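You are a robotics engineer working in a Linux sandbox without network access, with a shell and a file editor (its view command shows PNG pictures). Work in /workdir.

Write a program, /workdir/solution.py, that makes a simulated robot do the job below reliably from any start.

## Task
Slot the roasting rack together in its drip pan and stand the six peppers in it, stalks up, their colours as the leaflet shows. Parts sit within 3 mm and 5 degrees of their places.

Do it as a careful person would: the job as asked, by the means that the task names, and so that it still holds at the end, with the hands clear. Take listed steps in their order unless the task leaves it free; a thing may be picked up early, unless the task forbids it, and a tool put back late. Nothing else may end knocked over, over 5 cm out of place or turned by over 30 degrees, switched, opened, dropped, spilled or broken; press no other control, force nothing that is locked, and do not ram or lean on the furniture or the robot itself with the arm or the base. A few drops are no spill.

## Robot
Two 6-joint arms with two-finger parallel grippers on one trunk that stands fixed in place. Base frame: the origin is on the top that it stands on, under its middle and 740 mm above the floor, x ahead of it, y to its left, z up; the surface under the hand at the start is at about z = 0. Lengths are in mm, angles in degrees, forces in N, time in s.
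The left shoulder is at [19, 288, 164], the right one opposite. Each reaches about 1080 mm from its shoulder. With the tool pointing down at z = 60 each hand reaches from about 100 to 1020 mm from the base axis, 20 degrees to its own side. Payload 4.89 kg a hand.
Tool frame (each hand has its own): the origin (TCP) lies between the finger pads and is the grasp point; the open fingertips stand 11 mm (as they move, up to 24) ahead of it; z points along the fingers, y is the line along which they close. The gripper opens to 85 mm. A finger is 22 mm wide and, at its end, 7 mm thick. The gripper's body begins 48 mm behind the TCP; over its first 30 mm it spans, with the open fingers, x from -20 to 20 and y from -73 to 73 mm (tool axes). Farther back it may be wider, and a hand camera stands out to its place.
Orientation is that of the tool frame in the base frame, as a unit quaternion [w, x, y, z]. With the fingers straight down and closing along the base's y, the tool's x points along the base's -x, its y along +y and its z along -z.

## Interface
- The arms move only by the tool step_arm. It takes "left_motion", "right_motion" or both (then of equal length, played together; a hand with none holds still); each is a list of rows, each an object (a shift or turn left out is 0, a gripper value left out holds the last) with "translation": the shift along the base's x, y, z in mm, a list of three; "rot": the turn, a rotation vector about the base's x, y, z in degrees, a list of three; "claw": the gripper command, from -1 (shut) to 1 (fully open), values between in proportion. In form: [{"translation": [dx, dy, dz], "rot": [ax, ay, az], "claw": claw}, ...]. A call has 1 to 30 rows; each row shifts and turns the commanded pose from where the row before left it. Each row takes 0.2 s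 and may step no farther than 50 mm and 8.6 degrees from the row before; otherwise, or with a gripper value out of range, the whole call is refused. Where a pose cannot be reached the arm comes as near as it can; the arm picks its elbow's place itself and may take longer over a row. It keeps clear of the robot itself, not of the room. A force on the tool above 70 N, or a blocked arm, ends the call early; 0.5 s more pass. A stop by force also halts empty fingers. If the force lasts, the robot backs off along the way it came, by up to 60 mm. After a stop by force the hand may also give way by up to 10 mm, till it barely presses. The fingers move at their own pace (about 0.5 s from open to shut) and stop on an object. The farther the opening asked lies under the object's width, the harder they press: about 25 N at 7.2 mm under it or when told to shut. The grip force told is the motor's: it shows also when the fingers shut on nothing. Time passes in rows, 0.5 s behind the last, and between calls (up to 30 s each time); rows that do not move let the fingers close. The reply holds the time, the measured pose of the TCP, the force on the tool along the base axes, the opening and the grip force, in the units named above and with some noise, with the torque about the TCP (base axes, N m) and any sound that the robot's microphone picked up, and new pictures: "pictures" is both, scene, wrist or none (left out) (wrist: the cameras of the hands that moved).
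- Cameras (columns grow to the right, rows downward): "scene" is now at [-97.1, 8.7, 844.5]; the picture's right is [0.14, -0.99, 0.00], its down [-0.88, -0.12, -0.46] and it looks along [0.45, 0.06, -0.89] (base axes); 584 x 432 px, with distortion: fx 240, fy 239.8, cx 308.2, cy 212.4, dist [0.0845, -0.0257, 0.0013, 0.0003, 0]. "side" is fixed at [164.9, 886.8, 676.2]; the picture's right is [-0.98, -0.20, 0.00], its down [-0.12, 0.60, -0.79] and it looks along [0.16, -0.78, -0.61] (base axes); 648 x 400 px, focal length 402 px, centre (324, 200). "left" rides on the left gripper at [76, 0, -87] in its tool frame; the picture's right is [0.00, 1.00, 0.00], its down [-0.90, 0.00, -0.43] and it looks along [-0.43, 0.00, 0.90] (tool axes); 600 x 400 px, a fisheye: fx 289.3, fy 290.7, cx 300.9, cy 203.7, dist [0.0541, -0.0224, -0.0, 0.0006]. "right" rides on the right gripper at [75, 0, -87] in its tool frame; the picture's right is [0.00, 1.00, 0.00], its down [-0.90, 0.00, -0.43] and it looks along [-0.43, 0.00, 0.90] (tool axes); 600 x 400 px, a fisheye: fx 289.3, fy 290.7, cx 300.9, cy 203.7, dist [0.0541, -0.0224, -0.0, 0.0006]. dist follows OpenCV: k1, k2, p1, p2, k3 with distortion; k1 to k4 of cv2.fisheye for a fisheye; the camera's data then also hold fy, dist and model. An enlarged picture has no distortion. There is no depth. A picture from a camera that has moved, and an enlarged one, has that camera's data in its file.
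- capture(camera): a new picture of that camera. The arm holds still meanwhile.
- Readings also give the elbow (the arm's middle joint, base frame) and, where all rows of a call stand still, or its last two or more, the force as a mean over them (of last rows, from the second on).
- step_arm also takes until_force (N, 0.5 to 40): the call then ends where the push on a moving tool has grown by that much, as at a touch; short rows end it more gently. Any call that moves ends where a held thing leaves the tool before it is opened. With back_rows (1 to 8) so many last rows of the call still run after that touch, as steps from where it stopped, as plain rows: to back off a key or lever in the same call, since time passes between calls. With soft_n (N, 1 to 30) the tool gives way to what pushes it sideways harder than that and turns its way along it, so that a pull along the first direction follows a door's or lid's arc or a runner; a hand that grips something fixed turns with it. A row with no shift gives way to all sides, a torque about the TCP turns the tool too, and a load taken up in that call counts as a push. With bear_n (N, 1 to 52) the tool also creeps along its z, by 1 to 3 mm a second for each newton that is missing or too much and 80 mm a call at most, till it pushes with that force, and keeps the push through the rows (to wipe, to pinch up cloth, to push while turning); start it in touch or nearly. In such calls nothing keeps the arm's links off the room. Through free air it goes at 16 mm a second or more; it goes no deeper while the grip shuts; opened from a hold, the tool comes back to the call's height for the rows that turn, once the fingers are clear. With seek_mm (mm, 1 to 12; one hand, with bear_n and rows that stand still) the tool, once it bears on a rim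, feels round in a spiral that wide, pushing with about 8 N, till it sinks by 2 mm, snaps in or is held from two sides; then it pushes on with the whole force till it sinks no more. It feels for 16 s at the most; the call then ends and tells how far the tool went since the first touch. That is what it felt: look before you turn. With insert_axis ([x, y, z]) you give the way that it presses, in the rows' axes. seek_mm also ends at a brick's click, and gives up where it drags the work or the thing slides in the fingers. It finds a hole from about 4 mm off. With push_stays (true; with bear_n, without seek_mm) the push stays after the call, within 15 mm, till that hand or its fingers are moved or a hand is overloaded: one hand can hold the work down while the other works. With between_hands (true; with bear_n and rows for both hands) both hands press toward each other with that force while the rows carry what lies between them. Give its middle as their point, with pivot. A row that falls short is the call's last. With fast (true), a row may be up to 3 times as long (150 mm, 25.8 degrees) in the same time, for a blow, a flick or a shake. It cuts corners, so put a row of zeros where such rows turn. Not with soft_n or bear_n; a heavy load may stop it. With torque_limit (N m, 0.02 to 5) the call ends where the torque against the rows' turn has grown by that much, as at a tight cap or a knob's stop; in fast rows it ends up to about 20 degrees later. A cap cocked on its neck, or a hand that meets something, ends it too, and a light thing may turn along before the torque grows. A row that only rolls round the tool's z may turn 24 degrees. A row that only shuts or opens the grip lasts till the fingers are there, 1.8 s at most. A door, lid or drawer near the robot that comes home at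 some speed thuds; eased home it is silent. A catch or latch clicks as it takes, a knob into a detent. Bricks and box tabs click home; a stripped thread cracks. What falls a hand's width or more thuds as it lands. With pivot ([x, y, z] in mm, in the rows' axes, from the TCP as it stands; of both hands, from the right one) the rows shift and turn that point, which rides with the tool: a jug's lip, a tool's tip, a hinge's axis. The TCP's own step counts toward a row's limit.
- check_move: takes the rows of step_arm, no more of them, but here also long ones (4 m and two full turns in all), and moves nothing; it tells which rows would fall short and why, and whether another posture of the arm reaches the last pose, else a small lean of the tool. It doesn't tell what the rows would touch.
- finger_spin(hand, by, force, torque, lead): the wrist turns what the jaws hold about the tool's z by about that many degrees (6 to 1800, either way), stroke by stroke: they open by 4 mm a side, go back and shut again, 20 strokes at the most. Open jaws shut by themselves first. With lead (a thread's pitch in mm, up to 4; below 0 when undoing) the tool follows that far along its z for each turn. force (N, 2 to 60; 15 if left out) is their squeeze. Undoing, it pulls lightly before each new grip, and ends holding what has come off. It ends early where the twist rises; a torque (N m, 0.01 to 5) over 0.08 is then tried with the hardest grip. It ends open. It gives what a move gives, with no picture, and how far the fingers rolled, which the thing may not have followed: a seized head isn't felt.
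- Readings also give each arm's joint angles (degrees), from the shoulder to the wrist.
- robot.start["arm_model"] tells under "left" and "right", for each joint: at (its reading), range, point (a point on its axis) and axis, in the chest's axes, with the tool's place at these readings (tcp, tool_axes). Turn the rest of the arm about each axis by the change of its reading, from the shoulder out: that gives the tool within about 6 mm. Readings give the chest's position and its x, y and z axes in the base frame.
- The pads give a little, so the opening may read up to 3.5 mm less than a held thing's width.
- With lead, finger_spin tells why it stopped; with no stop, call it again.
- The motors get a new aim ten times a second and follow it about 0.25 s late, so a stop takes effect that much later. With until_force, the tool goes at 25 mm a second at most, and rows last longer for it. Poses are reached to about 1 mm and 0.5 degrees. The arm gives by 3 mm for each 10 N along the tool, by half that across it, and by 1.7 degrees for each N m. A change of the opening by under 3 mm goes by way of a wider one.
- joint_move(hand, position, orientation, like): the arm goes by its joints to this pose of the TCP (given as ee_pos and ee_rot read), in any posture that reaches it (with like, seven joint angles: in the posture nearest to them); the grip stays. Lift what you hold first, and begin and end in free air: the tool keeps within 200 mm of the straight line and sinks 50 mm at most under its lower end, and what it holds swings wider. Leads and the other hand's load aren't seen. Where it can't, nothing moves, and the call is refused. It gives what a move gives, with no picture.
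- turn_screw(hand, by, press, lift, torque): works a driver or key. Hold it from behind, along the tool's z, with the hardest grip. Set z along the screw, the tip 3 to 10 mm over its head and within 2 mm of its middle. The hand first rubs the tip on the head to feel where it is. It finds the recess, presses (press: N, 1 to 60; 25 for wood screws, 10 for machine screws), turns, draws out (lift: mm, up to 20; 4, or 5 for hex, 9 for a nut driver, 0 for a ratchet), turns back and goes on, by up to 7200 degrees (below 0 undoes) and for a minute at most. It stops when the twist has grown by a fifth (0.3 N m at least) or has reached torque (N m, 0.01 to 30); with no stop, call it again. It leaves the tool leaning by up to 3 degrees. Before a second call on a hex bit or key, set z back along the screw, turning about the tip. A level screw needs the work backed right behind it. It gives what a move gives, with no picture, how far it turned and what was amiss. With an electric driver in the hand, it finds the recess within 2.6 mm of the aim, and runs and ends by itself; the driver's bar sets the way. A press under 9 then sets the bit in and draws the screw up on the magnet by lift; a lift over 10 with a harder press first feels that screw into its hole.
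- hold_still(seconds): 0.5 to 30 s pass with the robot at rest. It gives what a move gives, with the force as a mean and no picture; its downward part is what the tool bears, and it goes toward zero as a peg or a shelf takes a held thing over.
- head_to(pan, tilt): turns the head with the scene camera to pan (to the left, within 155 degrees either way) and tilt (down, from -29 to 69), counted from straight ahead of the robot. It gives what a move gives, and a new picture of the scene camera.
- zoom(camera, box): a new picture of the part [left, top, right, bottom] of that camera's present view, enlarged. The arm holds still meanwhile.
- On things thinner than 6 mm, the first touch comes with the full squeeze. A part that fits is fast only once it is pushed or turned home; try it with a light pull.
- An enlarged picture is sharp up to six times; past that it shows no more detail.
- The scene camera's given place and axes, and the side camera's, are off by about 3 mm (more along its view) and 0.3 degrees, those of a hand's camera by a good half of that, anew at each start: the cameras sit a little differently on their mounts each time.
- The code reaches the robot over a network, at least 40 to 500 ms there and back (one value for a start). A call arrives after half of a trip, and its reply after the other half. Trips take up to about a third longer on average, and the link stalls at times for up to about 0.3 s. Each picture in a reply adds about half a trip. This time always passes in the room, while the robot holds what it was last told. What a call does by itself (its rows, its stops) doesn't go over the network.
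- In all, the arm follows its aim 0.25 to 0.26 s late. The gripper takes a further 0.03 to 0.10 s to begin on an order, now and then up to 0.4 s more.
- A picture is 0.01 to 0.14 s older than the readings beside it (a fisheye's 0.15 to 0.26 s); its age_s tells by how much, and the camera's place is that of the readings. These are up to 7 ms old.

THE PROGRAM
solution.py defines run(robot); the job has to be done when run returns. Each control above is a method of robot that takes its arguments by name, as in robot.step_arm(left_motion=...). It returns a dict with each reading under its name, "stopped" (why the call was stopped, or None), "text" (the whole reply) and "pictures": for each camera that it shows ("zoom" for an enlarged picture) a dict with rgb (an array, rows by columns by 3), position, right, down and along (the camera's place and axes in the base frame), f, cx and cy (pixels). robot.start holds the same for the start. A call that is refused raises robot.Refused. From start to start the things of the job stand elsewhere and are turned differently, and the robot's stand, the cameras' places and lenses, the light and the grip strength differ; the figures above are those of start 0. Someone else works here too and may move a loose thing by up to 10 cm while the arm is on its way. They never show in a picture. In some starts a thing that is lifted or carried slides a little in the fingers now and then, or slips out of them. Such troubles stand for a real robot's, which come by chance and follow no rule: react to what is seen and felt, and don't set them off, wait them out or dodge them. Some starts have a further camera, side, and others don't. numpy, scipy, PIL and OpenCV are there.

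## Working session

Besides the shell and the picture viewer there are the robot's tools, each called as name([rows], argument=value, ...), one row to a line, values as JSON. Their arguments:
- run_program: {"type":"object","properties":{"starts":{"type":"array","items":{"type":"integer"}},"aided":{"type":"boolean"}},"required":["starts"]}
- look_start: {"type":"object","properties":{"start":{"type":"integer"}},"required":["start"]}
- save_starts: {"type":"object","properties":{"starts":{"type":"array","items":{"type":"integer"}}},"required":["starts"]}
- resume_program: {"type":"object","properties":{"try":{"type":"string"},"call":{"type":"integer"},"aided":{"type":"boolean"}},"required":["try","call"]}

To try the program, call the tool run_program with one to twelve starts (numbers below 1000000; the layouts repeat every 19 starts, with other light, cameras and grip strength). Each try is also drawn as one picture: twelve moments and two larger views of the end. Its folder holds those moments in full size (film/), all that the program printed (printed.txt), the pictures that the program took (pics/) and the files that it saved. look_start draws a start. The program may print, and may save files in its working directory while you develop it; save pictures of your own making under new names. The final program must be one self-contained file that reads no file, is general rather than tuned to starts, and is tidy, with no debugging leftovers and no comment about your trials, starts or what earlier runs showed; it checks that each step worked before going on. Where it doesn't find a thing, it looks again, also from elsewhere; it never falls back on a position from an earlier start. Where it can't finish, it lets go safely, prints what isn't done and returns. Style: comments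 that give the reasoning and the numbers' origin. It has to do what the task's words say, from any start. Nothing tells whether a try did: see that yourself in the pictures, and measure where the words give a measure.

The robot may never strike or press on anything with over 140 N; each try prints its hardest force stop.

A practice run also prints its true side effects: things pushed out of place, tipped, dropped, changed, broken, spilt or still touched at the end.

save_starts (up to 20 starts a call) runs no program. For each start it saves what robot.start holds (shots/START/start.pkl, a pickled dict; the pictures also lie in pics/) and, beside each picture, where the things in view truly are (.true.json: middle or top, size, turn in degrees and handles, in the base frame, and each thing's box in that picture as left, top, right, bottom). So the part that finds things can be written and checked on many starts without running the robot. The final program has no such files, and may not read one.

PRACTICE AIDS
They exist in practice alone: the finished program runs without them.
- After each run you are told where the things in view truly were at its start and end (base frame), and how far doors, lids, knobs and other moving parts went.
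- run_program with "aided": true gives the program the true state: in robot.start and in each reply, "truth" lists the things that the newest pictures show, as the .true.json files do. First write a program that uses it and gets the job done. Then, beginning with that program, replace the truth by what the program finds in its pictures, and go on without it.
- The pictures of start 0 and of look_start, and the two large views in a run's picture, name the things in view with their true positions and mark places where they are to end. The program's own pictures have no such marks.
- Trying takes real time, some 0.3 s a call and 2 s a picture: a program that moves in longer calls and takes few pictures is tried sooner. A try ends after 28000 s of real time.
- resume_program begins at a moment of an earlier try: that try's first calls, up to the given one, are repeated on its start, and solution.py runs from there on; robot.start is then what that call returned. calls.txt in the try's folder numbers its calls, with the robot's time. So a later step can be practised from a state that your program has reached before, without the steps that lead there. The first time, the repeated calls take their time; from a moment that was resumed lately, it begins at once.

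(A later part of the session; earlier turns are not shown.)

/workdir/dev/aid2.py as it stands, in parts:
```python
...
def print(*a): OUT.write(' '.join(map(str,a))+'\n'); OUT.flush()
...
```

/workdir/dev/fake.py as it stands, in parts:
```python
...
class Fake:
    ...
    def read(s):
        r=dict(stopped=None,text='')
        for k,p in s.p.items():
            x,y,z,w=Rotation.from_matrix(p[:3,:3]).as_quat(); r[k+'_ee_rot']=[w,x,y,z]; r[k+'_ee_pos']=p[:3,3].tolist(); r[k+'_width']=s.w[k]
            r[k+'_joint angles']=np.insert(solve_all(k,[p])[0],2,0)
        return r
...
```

```bash
cd /workdir; cat src/[0-9]*.py > solution.py; python3 -c "exec(open('/workdir/solution.py').read())"; grep -c "" solution.py; grep -n "pickle\|truth\|open(" solution.py; rm -rf /tmp/src_030; cp -r src /tmp/src_030
```

```text
2301
```

run_program(starts=[380,381,382,383,384,385,386,387,388,389,390,391])

```text
start 380: the program ran to its end; ended at 1044 s after 517 calls; force stops 0; side effects: none; picture: runs/030_start380/film.png
truly, at the start (base frame, mm): drip pan middle [341.0, 107.0, 13.0], turned -89.0 degrees; rack end middle [340.0, -60.0, 51.0], turned 0.0 degrees; rack rail middle [228.0, 405.0, 26.0], turned -94.0 degrees; rack end middle [340.0, -107.0, 51.0], turned 0.0 degrees; rack rail middle [276.0, 401.0, 26.0], turned -94.0 degrees; holed plate middle [378.0, 395.0, 24.0], turned -94.0 degrees; red pepper middle [398.0, -223.0, 24.0], turned -4.0 degrees; yellow pepper middle [282.0, -170.0, 24.0], turned 4.0 degrees; green pepper middle [282.0, -276.0, 24.0], turned 3.0 degrees; green pepper middle [398.0, -170.0, 24.0], turned -175.0 degrees; yellow pepper middle [398.0, -276.0, 24.0], turned 178.0 degrees; red pepper middle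 [282.0, -223.0, 24.0], turned 174.0 degrees; roasting rack leaflet middle [611.0, 139.0, 133.0], turned -90.0 degrees; blue dish cloth middle [331.0, -422.0, 19.0]; pepper board middle [340.0, -175.0, 12.0], turned -90.0 degrees
truly, at the end (base frame, mm): drip pan middle [341.0, 107.0, 13.0], turned -89.0 degrees; rack end middle [340.0, 202.0, 46.0], turned 1.0 degrees; rack rail middle [395.0, 108.0, 49.0], turned -89.0 degrees; rack end middle [342.0, 12.0, 46.0], turned 1.0 degrees; rack rail middle [287.0, 106.0, 49.0], turned -89.0 degrees; holed plate middle [341.0, 107.0, 79.0], turned -89.0 degrees; red pepper middle [308.0, 163.0, 67.0], turned 99.0 degrees; yellow pepper middle [373.0, 108.0, 67.0], turned -1.0 degrees; green pepper middle [309.0, 51.0, 67.0], turned 101.0 degrees; green pepper middle [372.0, 164.0, 67.0], turned 101.0 degrees; yellow pepper middle [309.0, 107.0, 67.0], turned 1.0 degrees; red pepper middle [374.0, 52.0, 67.0], turned 118.0 degrees
The rack is built and the peppers stand in it.

start 381: the program ran to its end; ended at 857 s after 522 calls; force stops 0; side effects: none; picture: runs/030_start381/film.png
truly, at the start (base frame, mm): drip pan middle [339.0, 126.0, 13.0], turned -1.0 degrees; rack end middle [340.0, -60.0, 51.0], turned 0.0 degrees; rack rail middle [240.0, 405.0, 26.0], turned -90.0 degrees; rack end middle [340.0, -107.0, 51.0], turned 0.0 degrees; rack rail middle [288.0, 405.0, 26.0], turned -90.0 degrees; holed plate middle [415.0, 406.0, 24.0], turned 92.0 degrees; red pepper middle [398.0, -223.0, 24.0], turned -4.0 degrees; yellow pepper middle [282.0, -170.0, 24.0], turned 4.0 degrees; green pepper middle [282.0, -276.0, 24.0], turned 3.0 degrees; green pepper middle [398.0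, -170.0, 24.0], turned -175.0 degrees; yellow pepper middle [398.0, -276.0, 24.0], turned 178.0 degrees; red pepper middle [282.0, -223.0, 24.0], turned 174.0 degrees; roasting rack leaflet middle [605.0, 155.0, 133.0], turned -91.0 degrees; rack board middle [340.0, 405.0, 11.0], turned -90.0 degrees; blue dish cloth middle [331.0, -422.0, 19.0]; pepper board middle [340.0, -175.0, 12.0], turned -90.0 degrees
truly, at the end (base frame, mm): drip pan middle [339.0, 126.0, 13.0], turned -1.0 degrees; rack end middle [434.0, 123.0, 46.0], turned 89.0 degrees; rack rail middle [340.0, 180.0, 49.0], turned -1.0 degrees; rack end middle [244.0, 128.0, 46.0], turned 89.0 degrees; rack rail middle [338.0, 71.0, 49.0], turned -1.0 degrees; holed plate middle [339.0, 125.0, 79.0], turned -1.0 degrees; red pepper middle [396.0, 156.0, 67.0], turned 77.0 degrees; yellow pepper middle [340.0, 157.0, 67.0], turned -120.0 degrees; green pepper middle [284.0, 158.0, 67.0], turned 119.0 degrees; green pepper middle [394.0, 92.0, 67.0], turned 99.0 degrees; yellow pepper middle [338.0, 93.0, 67.0], turned 118.0 degrees; red pepper middle [282.0, 94.0, 67.0], turned 39.0 degrees
The rack is built and the peppers stand in it.

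start 382: the program ran to its end; ended at 1050 s after 529 calls; force stops 0; side effects: none; picture: runs/030_start382/film.png
truly, at the start (base frame, mm): drip pan middle [295.0, 162.0, 13.0], turned -96.0 degrees; rack end middle [290.0, -10.0, 51.0], turned 0.0 degrees; rack rail middle [188.0, 464.0, 26.0], turned -94.0 degrees; rack end middle [290.0, -57.0, 51.0], turned 0.0 degrees; rack rail middle [236.0, 461.0, 26.0], turned -94.0 degrees; holed plate middle [337.0, 455.0, 24.0], turned -94.0 degrees; red pepper middle [348.0, -173.0, 24.0], turned -4.0 degrees; yellow pepper middle [232.0, -120.0, 24.0], turned 4.0 degrees; green pepper middle [232.0, -226.0, 24.0], turned 3.0 degrees; green pepper middle [348.0, -120.0, 24.0], turned -175.0 degrees; yellow pepper middle [348.0, -226.0, 24.0], turned 178.0 degrees; red pepper middle [232.0, -173.0, 24.0], turned 174.0 degrees; roasting rack leaflet middle [548.0, 223.0, 133.0], turned -90.0 degrees; blue dish cloth middle [281.0, -372.0, 19.0]; pepper board middle [290.0, -125.0, 12.0], turned -90.0 degrees; rack board middle [287.0, 458.0, 11.0], turned -94.0 degrees
truly, at the end (base frame, mm): drip pan middle [295.0, 162.0, 13.0], turned -96.0 degrees; rack end middle [285.0, 68.0, 46.0], turned -6.0 degrees; rack rail middle [241.0, 168.0, 49.0], turned -96.0 degrees; rack end middle [305.0, 257.0, 46.0], turned -6.0 degrees; rack rail middle [348.0, 157.0, 49.0], turned -96.0 degrees; holed plate middle [295.0, 162.0, 79.0], turned -96.0 degrees; red pepper middle [269.0, 221.0, 67.0], turned 81.0 degrees; yellow pepper middle [327.0, 158.0, 67.0], turned 143.0 degrees; green pepper middle [257.0, 110.0, 67.0], turned 101.0 degrees; green pepper middle [333.0, 214.0, 67.0],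 turned -142.0 degrees; yellow pepper middle [263.0, 165.0, 67.0], turned 41.0 degrees; red pepper middle [321.0, 103.0, 67.0], turned 120.0 degrees
The rack is built and the peppers stand in it.

start 383: the program ran to its end; ended at 910 s after 522 calls; force stops 0; side effects: none; picture: runs/030_start383/film.png
truly, at the start (base frame, mm): drip pan middle [321.0, 166.0, 13.0], turned -83.0 degrees; rack end middle [340.0, -10.0, 51.0], turned 0.0 degrees; rack rail middle [243.0, 468.0, 26.0], turned -92.0 degrees; rack end middle [340.0, -57.0, 51.0], turned 0.0 degrees; rack rail middle [291.0, 466.0, 26.0], turned -92.0 degrees; holed plate middle [484.0, 477.0, 23.0], turned 0.0 degrees; red pepper middle [398.0, -173.0, 24.0], turned -4.0 degrees; yellow pepper middle [282.0, -120.0, 24.0], turned 4.0 degrees; green pepper middle [282.0, -226.0, 24.0], turned 3.0 degrees; green pepper middle [398.0, -120.0, 24.0], turned -175.0 degrees; yellow pepper middle [398.0, -226.0, 24.0], turned 178.0 degrees; red pepper middle [282.0, -173.0, 24.0], turned 174.0 degrees; roasting rack leaflet middle [594.0, 173.0, 133.0], turned -90.0 degrees; rack board middle [343.0, 465.0, 11.0], turned -92.0 degrees; blue dish cloth middle [331.0, -372.0, 19.0]
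truly, at the end (base frame, mm): drip pan middle [321.0, 166.0, 13.0], turned -83.0 degrees; rack end middle [309.0, 260.0, 46.0], turned 7.0 degrees; rack rail middle [375.0, 173.0, 49.0], turned -83.0 degrees; rack end middle [334.0, 71.0, 46.0], turned 7.0 degrees; rack rail middle [268.0, 159.0, 49.0], turned -82.0 degrees; holed plate middle [322.0, 165.0, 79.0], turned -82.0 degrees; red pepper middle [283.0, 216.0, 67.0], turned 95.0 degrees; yellow pepper middle [290.0, 161.0, 67.0], turned 17.0 degrees; green pepper middle [298.0, 105.0, 67.0], turned 97.0 degrees; green pepper middle [347.0, 225.0, 67.0], turned 100.0 degrees; yellow pepper middle [354.0, 169.0, 67.0], turned -139.0 degrees; red pepper middle [361.0, 114.0, 67.0], turned 60.0 degrees
The rack is built and the peppers stand in it.

start 384: the program ran to its end; ended at 1024 s after 565 calls; force stops 0; side effects: none; picture: runs/030_start384/film.png
truly, at the start (base frame, mm): drip pan middle [313.0, 168.0, 13.0], turned 99.0 degrees; rack end middle [288.0, -13.0, 51.0], turned 1.0 degrees; rack rail middle [190.0, 455.0, 26.0], turned -90.0 degrees; rack end middle [289.0, -60.0, 51.0], turned 1.0 degrees; rack rail middle [238.0, 455.0, 26.0], turned -90.0 degrees; holed plate middle [340.0, 455.0, 24.0], turned -90.0 degrees; red pepper middle [349.0, -175.0, 24.0], turned -3.0 degrees; yellow pepper middle [232.0, -124.0, 24.0], turned 5.0 degrees; green pepper middle [234.0, -230.0, 24.0], turned 4.0 degrees; green pepper middle [348.0, -122.0, 24.0], turned -174.0 degrees; yellow pepper middle [350.0, -228.0, 24.0], turned 179.0 degrees; red pepper middle [233.0, -177.0, 24.0], turned 175.0 degrees; roasting rack leaflet middle [560.0, 152.0, 133.0], turned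 -90.0 degrees; pepper board middle [290.0, -128.0, 12.0], turned -89.0 degrees; blue dish cloth middle [281.0, -372.0, 19.0]; rack board middle [290.0, 455.0, 11.0], turned -90.0 degrees
truly, at the end (base frame, mm): drip pan middle [313.0, 168.0, 13.0], turned 99.0 degrees; rack end middle [328.0, 74.0, 46.0], turned 9.0 degrees; rack rail middle [259.0, 160.0, 49.0], turned -81.0 degrees; rack end middle [298.0, 262.0, 46.0], turned -171.0 degrees; rack rail middle [366.0, 176.0, 49.0], turned -81.0 degrees; holed plate middle [313.0, 168.0, 79.0], turned -81.0 degrees; red pepper middle [272.0, 218.0, 67.0], turned 102.0 degrees; yellow pepper middle [345.0, 174.0, 67.0], turned -141.0 degrees; green pepper middle [291.0, 108.0, 67.0], turned 101.0 degrees; green pepper middle [335.0, 229.0, 67.0], turned 100.0 degrees; yellow pepper middle [281.0, 163.0, 67.0], turned 40.0 degrees; red pepper middle [354.0, 118.0, 67.0], turned 99.0 degrees
The rack is built and the peppers stand in it.

start 385: the program ran to its end; ended at 1127 s after 590 calls; force stops 0; side effects: none; picture: runs/030_start385/film.png
truly, at the start (base frame, mm): drip pan middle [248.0, 156.0, 13.0], turned 93.0 degrees; rack end middle [290.0, -10.0, 51.0], turned 0.0 degrees; rack rail middle [196.0, 459.0, 26.0], turned -88.0 degrees; rack end middle [290.0, -57.0, 51.0], turned 0.0 degrees; rack rail middle [244.0, 461.0, 26.0], turned -88.0 degrees; holed plate middle [346.0, 464.0, 24.0], turned -88.0 degrees; red pepper middle [348.0, -173.0, 24.0], turned -4.0 degrees; yellow pepper middle [232.0, -120.0, 24.0], turned 4.0 degrees; green pepper middle [232.0, -226.0, 24.0], turned 3.0 degrees; green pepper middle [348.0, -120.0, 24.0], turned -175.0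 degrees; yellow pepper middle [348.0, -226.0, 24.0], turned 178.0 degrees; red pepper middle [232.0, -173.0, 24.0], turned 174.0 degrees; roasting rack leaflet middle [542.0, 183.0, 133.0], turned -90.0 degrees; pepper board middle [290.0, -125.0, 12.0], turned -90.0 degrees; blue dish cloth middle [281.0, -372.0, 19.0]; rack board middle [296.0, 463.0, 11.0], turned -88.0 degrees
truly, at the end (base frame, mm): drip pan middle [248.0, 156.0, 13.0], turned 93.0 degrees; rack end middle [243.0, 251.0, 46.0], turned 3.0 degrees; rack rail middle [194.0, 153.0, 49.0], turned -87.0 degrees; rack end middle [253.0, 61.0, 46.0], turned 3.0 degrees; rack rail middle [302.0, 159.0, 49.0], turned -87.0 degrees; holed plate middle [248.0, 156.0, 79.0], turned -87.0 degrees; red pepper middle [213.0, 210.0, 67.0], turned 174.0 degrees; yellow pepper middle [216.0, 154.0, 67.0], turned 178.0 degrees; green pepper middle [219.0, 98.0, 67.0], turned 94.0 degrees; green pepper middle [277.0, 214.0, 67.0], turned 97.0 degrees; yellow pepper middle [280.0, 158.0, 67.0], turned -126.0 degrees; red pepper middle [283.0, 102.0, 67.0], turned 111.0 degrees
Setback: the rail has slipped out of the right hand.
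The rack is built and the peppers stand in it.

start 386: the program ran to its end; ended at 919 s after 546 calls; force stops 0; side effects: none; picture: runs/030_start386/film.png
truly, at the start (base frame, mm): drip pan middle [208.0, 109.0, 13.0], turned -5.0 degrees; rack end middle [290.0, -60.0, 51.0], turned 0.0 degrees; rack rail middle [197.0, 409.0, 26.0], turned -86.0 degrees; rack end middle [290.0, -107.0, 51.0], turned 0.0 degrees; rack rail middle [245.0, 412.0, 26.0], turned -86.0 degrees; holed plate middle [347.0, 420.0, 24.0], turned -86.0 degrees; red pepper middle [348.0, -223.0, 24.0], turned -4.0 degrees; yellow pepper middle [232.0, -170.0, 24.0], turned 4.0 degrees; green pepper middle [232.0, -276.0, 24.0], turned 3.0 degrees; green pepper middle [348.0, -170.0, 24.0], turned -175.0 degrees; yellow pepper middle [348.0, -276.0, 24.0], turned 178.0 degrees; red pepper middle [232.0, -223.0, 24.0], turned 174.0 degrees; roasting rack leaflet middle [547.0, 135.0, 133.0], turned -91.0 degrees; blue dish cloth middle [281.0, -422.0, 19.0]; pepper board middle [290.0, -175.0, 12.0], turned -90.0 degrees
truly, at the end (base frame, mm): drip pan middle [208.0, 109.0, 13.0], turned -5.0 degrees; rack end middle [303.0, 100.0, 46.0], turned 84.0 degrees; rack rail middle [203.0, 55.0, 49.0], turned -6.0 degrees; rack end middle [114.0, 118.0, 46.0], turned 85.0 degrees; rack rail middle [213.0, 163.0, 49.0], turned 174.0 degrees; holed plate middle [209.0, 109.0, 79.0], turned -6.0 degrees; red pepper middle [150.0, 83.0, 67.0], turned 159.0 degrees; yellow pepper middle [212.0, 141.0, 67.0], turned 92.0 degrees; green pepper middle [156.0, 147.0, 67.0], turned 102.0 degrees; green pepper middle [261.0, 72.0, 67.0], turned 85.0 degrees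; yellow pepper middle [206.0, 77.0, 67.0], turned 120.0 degrees; red pepper middle [268.0, 135.0, 67.0], turned 96.0 degrees
The rack is built and the peppers stand in it.

start 387: the program ran to its end; ended at 900 s after 504 calls; force stops 0; side effects: none; picture: runs/030_start387/film.png
truly, at the start (base frame, mm): drip pan middle [285.0, 120.0, 13.0], turned 3.0 degrees; rack end middle [340.0, -60.0, 51.0], turned 0.0 degrees; rack rail middle [231.0, 402.0, 26.0], turned -95.0 degrees; rack end middle [340.0, -107.0, 51.0], turned 0.0 degrees; rack rail middle [279.0, 397.0, 26.0], turned -95.0 degrees; holed plate middle [380.0, 388.0, 24.0], turned -95.0 degrees; red pepper middle [398.0, -223.0, 24.0], turned -4.0 degrees; yellow pepper middle [282.0, -170.0, 24.0], turned 4.0 degrees; green pepper middle [282.0, -276.0, 24.0], turned 3.0 degrees; green pepper middle [398.0, -170.0, 24.0], turned -175.0 degrees; yellow pepper middle [398.0, -276.0, 24.0], turned 178.0 degrees; red pepper middle [282.0, -223.0, 24.0], turned 174.0 degrees; roasting rack leaflet middle [582.0, 144.0, 133.0], turned -90.0 degrees; blue dish cloth middle [331.0, -422.0, 19.0]; pepper board middle [340.0, -175.0, 12.0], turned -90.0 degrees
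truly, at the end (base frame, mm): drip pan middle [285.0, 120.0, 13.0], turned 3.0 degrees; rack end middle [380.0, 126.0, 46.0], turned 93.0 degrees; rack rail middle [288.0, 67.0, 49.0], turned -177.0 degrees; rack end middle [190.0, 116.0, 46.0], turned 93.0 degrees; rack rail middle [283.0, 175.0, 49.0], turned -177.0 degrees; holed plate middle [286.0, 121.0, 79.0], turned -177.0 degrees; red pepper middle [231.0, 87.0, 67.0], turned 61.0 degrees; yellow pepper middle [284.0, 153.0, 67.0], turned 102.0 degrees; green pepper middle [228.0, 151.0, 67.0], turned 101.0 degrees; green pepper middle [343.0, 92.0, 67.0], turned 81.0 degrees; yellow pepper middle [287.0, 90.0, 67.0], turned 120.0 degrees; red pepper middle [340.0, 156.0, 67.0], turned -101.0 degrees
The rack is built and the peppers stand in it.

start 388: the program ran to its end; ended at 948 s after 527 calls; force stops 0; side effects: none; picture: runs/030_start388/film.png
truly, at the start (base frame, mm): drip pan middle [310.0, 174.0, 13.0], turned -85.0 degrees; rack end middle [290.0, -10.0, 51.0], turned 0.0 degrees; rack rail middle [205.0, 462.0, 26.0], turned -89.0 degrees; rack end middle [290.0, -57.0, 51.0], turned 0.0 degrees; rack rail middle [253.0, 464.0, 26.0], turned -89.0 degrees; holed plate middle [355.0, 466.0, 24.0], turned -89.0 degrees; red pepper middle [348.0, -173.0, 24.0], turned -4.0 degrees; yellow pepper middle [232.0, -120.0, 24.0], turned 4.0 degrees; green pepper middle [232.0, -226.0, 24.0], turned 3.0 degrees; green pepper middle [348.0, -120.0, 24.0], turned -175.0 degrees; yellow pepper middle [348.0, -226.0, 24.0], turned 178.0 degrees; red pepper middle [232.0, -173.0, 24.0], turned 174.0 degrees; roasting rack leaflet middle [548.0, 258.0, 133.0],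 turned -90.0 degrees; pepper board middle [290.0, -125.0, 12.0], turned -90.0 degrees
truly, at the end (base frame, mm): drip pan middle [310.0, 174.0, 13.0], turned -85.0 degrees; rack end middle [318.0, 79.0, 46.0], turned 5.0 degrees; rack rail middle [257.0, 170.0, 49.0], turned -85.0 degrees; rack end middle [302.0, 269.0, 46.0], turned 5.0 degrees; rack rail middle [364.0, 179.0, 49.0], turned -85.0 degrees; holed plate middle [311.0, 175.0, 79.0], turned -85.0 degrees; red pepper middle [274.0, 228.0, 67.0], turned 100.0 degrees; yellow pepper middle [343.0, 177.0, 67.0], turned 22.0 degrees; green pepper middle [284.0, 116.0, 67.0], turned 100.0 degrees; green pepper middle [338.0, 233.0, 67.0], turned 101.0 degrees; yellow pepper middle [279.0, 172.0, 67.0], turned 42.0 degrees; red pepper middle [348.0, 122.0, 67.0], turned 119.0 degrees
The rack is built and the peppers stand in it.

start 389: the program ran to its end; ended at 913 s after 547 calls; force stops 0; side effects: none; picture: runs/030_start389/film.png
truly, at the start (base frame, mm): drip pan middle [254.0, 182.0, 13.0], turned 164.0 degrees; rack end middle [340.0, -10.0, 51.0], turned 0.0 degrees; rack rail middle [240.0, 455.0, 26.0], turned -90.0 degrees; rack end middle [340.0, -57.0, 51.0], turned 0.0 degrees; rack rail middle [288.0, 455.0, 26.0], turned -90.0 degrees; holed plate middle [396.0, 462.0, 24.0], turned 78.0 degrees; red pepper middle [398.0, -173.0, 24.0], turned -4.0 degrees; yellow pepper middle [282.0, -120.0, 24.0], turned 4.0 degrees; green pepper middle [282.0, -226.0, 24.0], turned 3.0 degrees; green pepper middle [398.0, -120.0, 24.0], turned -175.0 degrees; yellow pepper middle [398.0, -226.0, 24.0], turned 178.0 degrees; red pepper middle [282.0, -173.0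, 24.0], turned 174.0 degrees; roasting rack leaflet middle [609.0, 190.0, 133.0], turned -92.0 degrees; blue dish cloth middle [331.0, -372.0, 19.0]; rack board middle [340.0, 455.0, 11.0], turned -90.0 degrees
truly, at the end (base frame, mm): drip pan middle [254.0, 182.0, 13.0], turned 164.0 degrees; rack end middle [345.0, 155.0, 46.0], turned -107.0 degrees; rack rail middle [269.0, 233.0, 49.0], turned -16.0 degrees; rack end middle [162.0, 208.0, 46.0], turned 73.0 degrees; rack rail middle [238.0, 130.0, 49.0], turned -17.0 degrees; holed plate middle [254.0, 182.0, 79.0], turned 164.0 degrees; red pepper middle [192.0, 167.0, 67.0], turned 83.0 degrees; yellow pepper middle [245.0, 151.0, 67.0], turned 100.0 degrees; green pepper middle [299.0, 135.0, 67.0], turned 102.0 degrees; green pepper middle [209.0, 228.0, 67.0], turned 80.0 degrees; yellow pepper middle [263.0, 212.0, 67.0], turned -121.0 degrees; red pepper middle [317.0, 197.0, 67.0], turned 120.0 degrees
Setback: the end has slipped out of the left hand.
The rack is built and the peppers stand in it.

start 390: the program ran to its end; ended at 1069 s after 560 calls; force stops 0; side effects: none; picture: runs/030_start390/film.png
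truly, at the start (base frame, mm): drip pan middle [280.0, 155.0, 13.0], turned -17.0 degrees; rack end middle [292.0, -11.0, 51.0], turned 0.0 degrees; rack rail middle [194.0, 461.0, 26.0], turned -86.0 degrees; rack end middle [292.0, -58.0, 51.0], turned 0.0 degrees; rack rail middle [242.0, 464.0, 26.0], turned -86.0 degrees; holed plate middle [341.0, 500.0, 24.0], turned -75.0 degrees; red pepper middle [350.0, -174.0, 24.0], turned -4.0 degrees; yellow pepper middle [234.0, -121.0, 24.0], turned 4.0 degrees; green pepper middle [234.0, -227.0, 24.0], turned 3.0 degrees; green pepper middle [350.0, -121.0, 24.0], turned -175.0 degrees; yellow pepper middle [350.0, -227.0, 24.0], turned 178.0 degrees; red pepper middle [234.0, -174.0, 24.0], turned 174.0 degrees; roasting rack leaflet middle [559.0, 156.0, 133.0], turned -91.0 degrees; pepper board middle [292.0, -126.0, 12.0], turned -90.0 degrees; blue dish cloth middle [281.0, -372.0, 19.0]
truly, at the end (base frame, mm): drip pan middle [280.0, 155.0, 13.0], turned -17.0 degrees; rack end middle [189.0, 183.0, 46.0], turned 73.0 degrees; rack rail middle [264.0, 104.0, 49.0], turned -17.0 degrees; rack end middle [371.0, 128.0, 46.0], turned 73.0 degrees; rack rail middle [295.0, 207.0, 49.0], turned -17.0 degrees; holed plate middle [280.0, 155.0, 79.0], turned 164.0 degrees; red pepper middle [217.0, 140.0, 67.0], turned 59.0 degrees; yellow pepper middle [289.0, 185.0, 67.0], turned -118.0 degrees; green pepper middle [325.0, 108.0, 67.0], turned 100.0 degrees; green pepper middle [235.0, 201.0, 67.0], turned 79.0 degrees; yellow pepper middle [271.0, 124.0, 67.0], turned 100.0 degrees; red pepper middle [343.0, 170.0, 67.0], turned 103.0 degrees
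The rack is built and the peppers stand in it.

start 391: the program ran to its end; ended at 1008 s after 592 calls; force stops 0; side effects: none; picture: runs/030_start391/film.png
truly, at the start (base frame, mm): drip pan middle [297.0, 114.0, 13.0], turned 104.0 degrees; rack end middle [291.0, -65.0, 51.0], turned -1.0 degrees; rack rail middle [186.0, 417.0, 26.0], turned -92.0 degrees; rack end middle [290.0, -112.0, 51.0], turned -1.0 degrees; rack rail middle [234.0, 415.0, 26.0], turned -92.0 degrees; holed plate middle [336.0, 411.0, 24.0], turned -92.0 degrees; red pepper middle [346.0, -229.0, 24.0], turned -5.0 degrees; yellow pepper middle [231.0, -174.0, 24.0], turned 3.0 degrees; green pepper middle [229.0, -280.0, 24.0], turned 2.0 degrees; green pepper middle [347.0, -176.0, 24.0], turned -176.0 degrees; yellow pepper middle [346.0, -282.0, 24.0], turned 177.0 degrees; red pepper middle [231.0, -227.0, 24.0], turned 173.0 degrees; roasting rack leaflet middle [531.0, 116.0, 133.0], turned -90.0 degrees; blue dish cloth middle [281.0, -422.0, 19.0]
truly, at the end (base frame, mm): drip pan middle [297.0, 114.0, 13.0], turned 104.0 degrees; rack end middle [319.0, 22.0, 46.0], turned 14.0 degrees; rack rail middle [349.0, 127.0, 49.0], turned 104.0 degrees; rack end middle [274.0, 207.0, 46.0], turned 14.0 degrees; rack rail middle [244.0, 102.0, 49.0], turned -76.0 degrees; holed plate middle [297.0, 114.0, 79.0], turned -76.0 degrees; red pepper middle [253.0, 160.0, 67.0], turned 98.0 degrees; yellow pepper middle [328.0, 121.0, 67.0], turned 25.0 degrees; green pepper middle [315.0, 176.0, 67.0], turned 97.0 degrees; green pepper middle [280.0, 52.0, 67.0], turned 78.0 degrees; yellow pepper middle [266.0, 106.0, 67.0], turned 37.0 degrees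; red pepper middle [342.0, 67.0, 67.0], turned 102.0 degrees
The rack is built and the peppers stand in it.
```

```bash
cd /workdir; ls runs/030_start385 runs/030_start385/film; ls runs/030_start385/pics | tail -8; cat runs/030_start385/printed.txt; df -h /workdir | tail -1
```

```text
runs/030_start385:
calls.txt
film
film.png
pics
printed.txt
solution.py

runs/030_start385/film:
00_0s.png
01_42s.png
02_90s.png
03_133s.png
04_192s.png
05_277s.png
06_349s.png
07_493s.png
08_686s.png
09_847s.png
10_990s.png
11_1127s.png
627_zoom.json
627_zoom.png
634_zoom.json
634_zoom.png
638_zoom.json
638_zoom.png
642_zoom.json
642_zoom.png
Setback: the rail has slipped out of the right hand.
The rack is built and the peppers stand in it.
/dev/vda        252G  2.7G   79G   4% /
```

View /workdir/runs/030_start385/film.png

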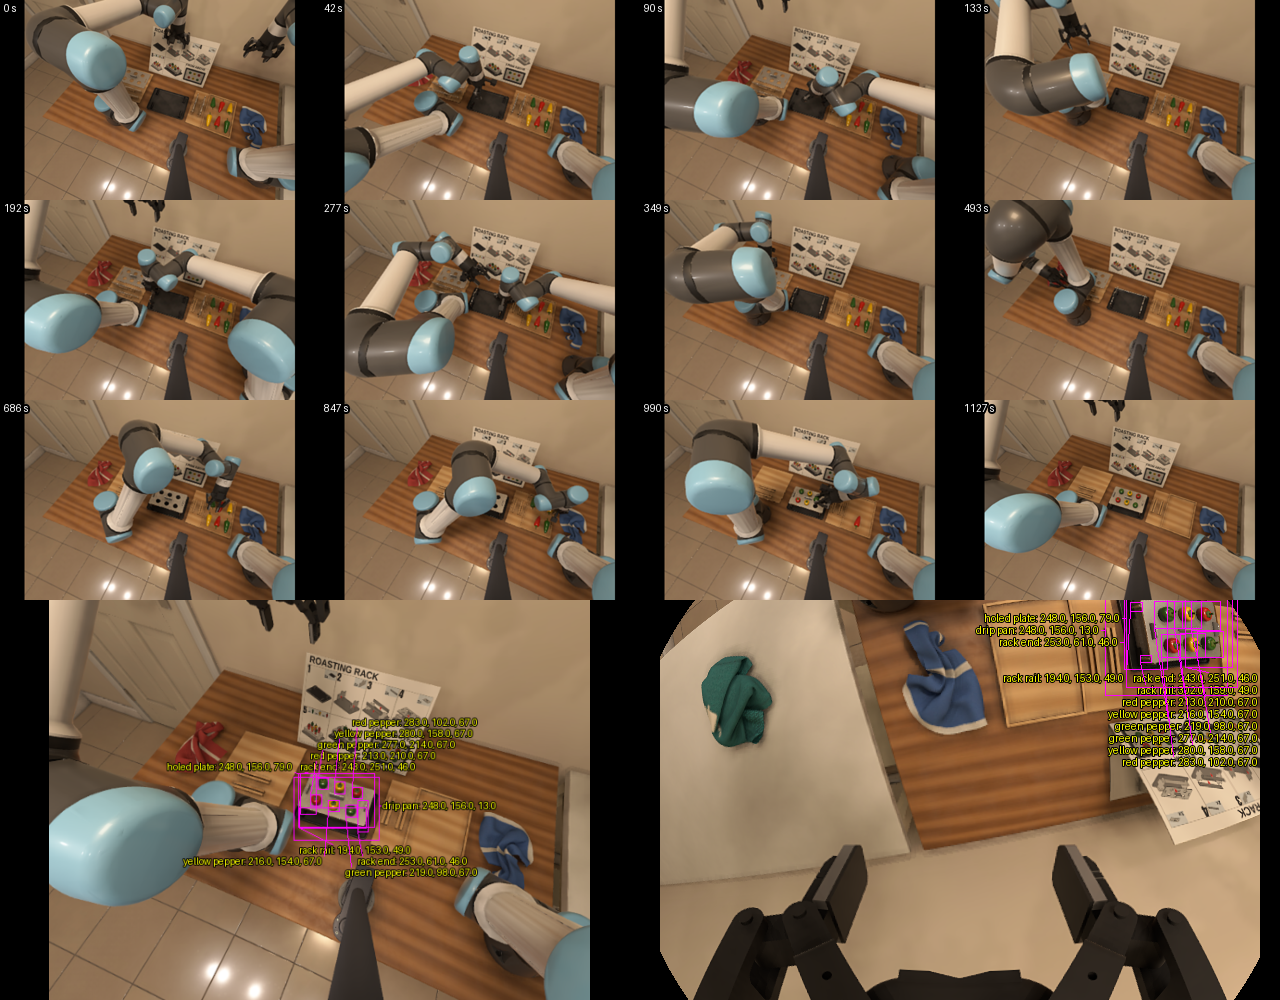

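```bash
cd /workdir; cat > dev/check.py <<'E'
# rows: start | pan x y yaw | end x y z yaw | rail | end | rail | plate | R | Y | G | G | Y | R (x y z)
import sys,numpy as np
for l in sys.stdin:
    if not l.strip(): continue
    f=[np.array(s.split(),float) for s in l.split('|')]
    p=f[1]; loc=lambda v:np.append((lambda c:(c.real,c.imag))(((v[0]-p[0])+1j*(v[1]-p[1]))*np.exp(-1j*np.radians(p[2]))),v[2])
    W=dict(e=[(95,0,46),(-95,0,46)],r=[(0,54,49),(0,-54,49)],p=[(0,0,79)],R=[(56,32,67),(-56,-32,67)],Y=[(0,32,67),(0,-32,67)],G=[(-56,32,67),(56,-32,67)])
    d=[];a=[];used=set()
    for k,v in zip('ererpRYGGYR',f[2:]):
        e=[np.linalg.norm(loc(v)-w) for w in W[k]]; d.append(min(e)); used.add((k,int(np.argmin(e))))
        if k in 'erp': a.append(abs((v[3]-p[2]-90*(k=='e')+90)%180-90))
    print(int(f[0][0]),'seats',len(used),'worst %.1f mm %.0f deg'%(max(d),max(a)),'OK' if len(used)==11 and max(d)<3 and max(a)<5 else 'BAD')
E
python3 dev/check.py <<'E'
380|341 107 -89|340 202 46 1|395 108 49 -89|342 12 46 1|287 106 49 -89|341 107 79 -89|308 163 67|373 108 67|309 51 67|372 164 67|309 107 67|374 52 67
381|339 126 -1|434 123 46 89|340 180 49 -1|244 128 46 89|338 71 49 -1|339 125 79 -1|396 156 67|340 157 67|284 158 67|394 92 67|338 93 67|282 94 67
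382|295 162 -96|285 68 46 -6|241 168 49 -96|305 257 46 -6|348 157 49 -96|295 162 79 -96|269 221 67|327 158 67|257 110 67|333 214 67|263 165 67|321 103 67
383|321 166 -83|309 260 46 7|375 173 49 -83|334 71 46 7|268 159 49 -82|322 165 79 -82|283 216 67|290 161 67|298 105 67|347 225 67|354 169 67|361 114 67
384|313 168 99|328 74 46 9|259 160 49 -81|298 262 46 -171|366 176 49 -81|313 168 79 -81|272 218 67|345 174 67|291 108 67|335 229 67|281 163 67|354 118 67
385|248 156 93|243 251 46 3|194 153 49 -87|253 61 46 3|302 159 49 -87|248 156 79 -87|213 210 67|216 154 67|219 98 67|277 214 67|280 158 67|283 102 67
386|208 109 -5|303 100 46 84|203 55 49 -6|114 118 46 85|213 163 49 174|209 109 79 -6|150 83 67|212 141 67|156 147 67|261 72 67|206 77 67|268 135 67
387|285 120 3|380 126 46 93|288 67 49 -177|190 116 46 93|283 175 49 -177|286 121 79 -177|231 87 67|284 153 67|228 151 67|343 92 67|287 90 67|340 156 67
388|310 174 -85|318 79 46 5|257 170 49 -85|302 269 46 5|364 179 49 -85|311 175 79 -85|274 228 67|343 177 67|284 116 67|338 233 67|279 172 67|348 122 67
389|254 182 164|345 155 46 -107|269 233 49 -16|162 208 46 73|238 130 49 -17|254 182 79 164|192 167 67|245 151 67|299 135 67|209 228 67|263 212 67|317 197 67
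390|280 155 -17|189 183 46 73|264 104 49 -17|371 128 46 73|295 207 49 -17|280 155 79 164|217 140 67|289 185 67|325 108 67|235 201 67|271 124 67|343 170 67
391|297 114 104|319 22 46 14|349 127 49 104|274 207 46 14|244 102 49 -76|297 114 79 -76|253 160 67|328 121 67|315 176 67|280 52 67|266 106 67|342 67 67
E
python3 - <<'E'
import glob,cv2,numpy as np
T=[]
for d in sorted(glob.glob('/workdir/runs/030_*')):
    f=sorted(glob.glob(d+'/pics/*_zoom.png'),key=lambda s:int(s.split('/')[-1].split('_')[0]))
    im=cv2.imread(f[-1]); im=cv2.resize(im,(400,400),interpolation=cv2.INTER_AREA); cv2.putText(im,d[-3:],(5,20),0,.7,(255,255,255),2); T.append(im)
cv2.imwrite('/tmp/ends030.png',np.vstack([np.hstack(T[i:i+4]) for i in (0,4,8)]))
E
```

```text
380 seats 11 worst 1.1 mm 0 deg OK
381 seats 11 worst 1.3 mm 0 deg OK
382 seats 11 worst 1.0 mm 0 deg OK
383 seats 11 worst 2.5 mm 1 deg OK
384 seats 11 worst 1.1 mm 0 deg OK
385 seats 11 worst 0.4 mm 0 deg OK
386 seats 11 worst 1.7 mm 1 deg OK
387 seats 11 worst 2.1 mm 0 deg OK
388 seats 11 worst 1.6 mm 0 deg OK
389 seats 11 worst 1.1 mm 1 deg OK
390 seats 11 worst 1.3 mm 1 deg OK
391 seats 11 worst 1.2 mm 0 deg OK
```

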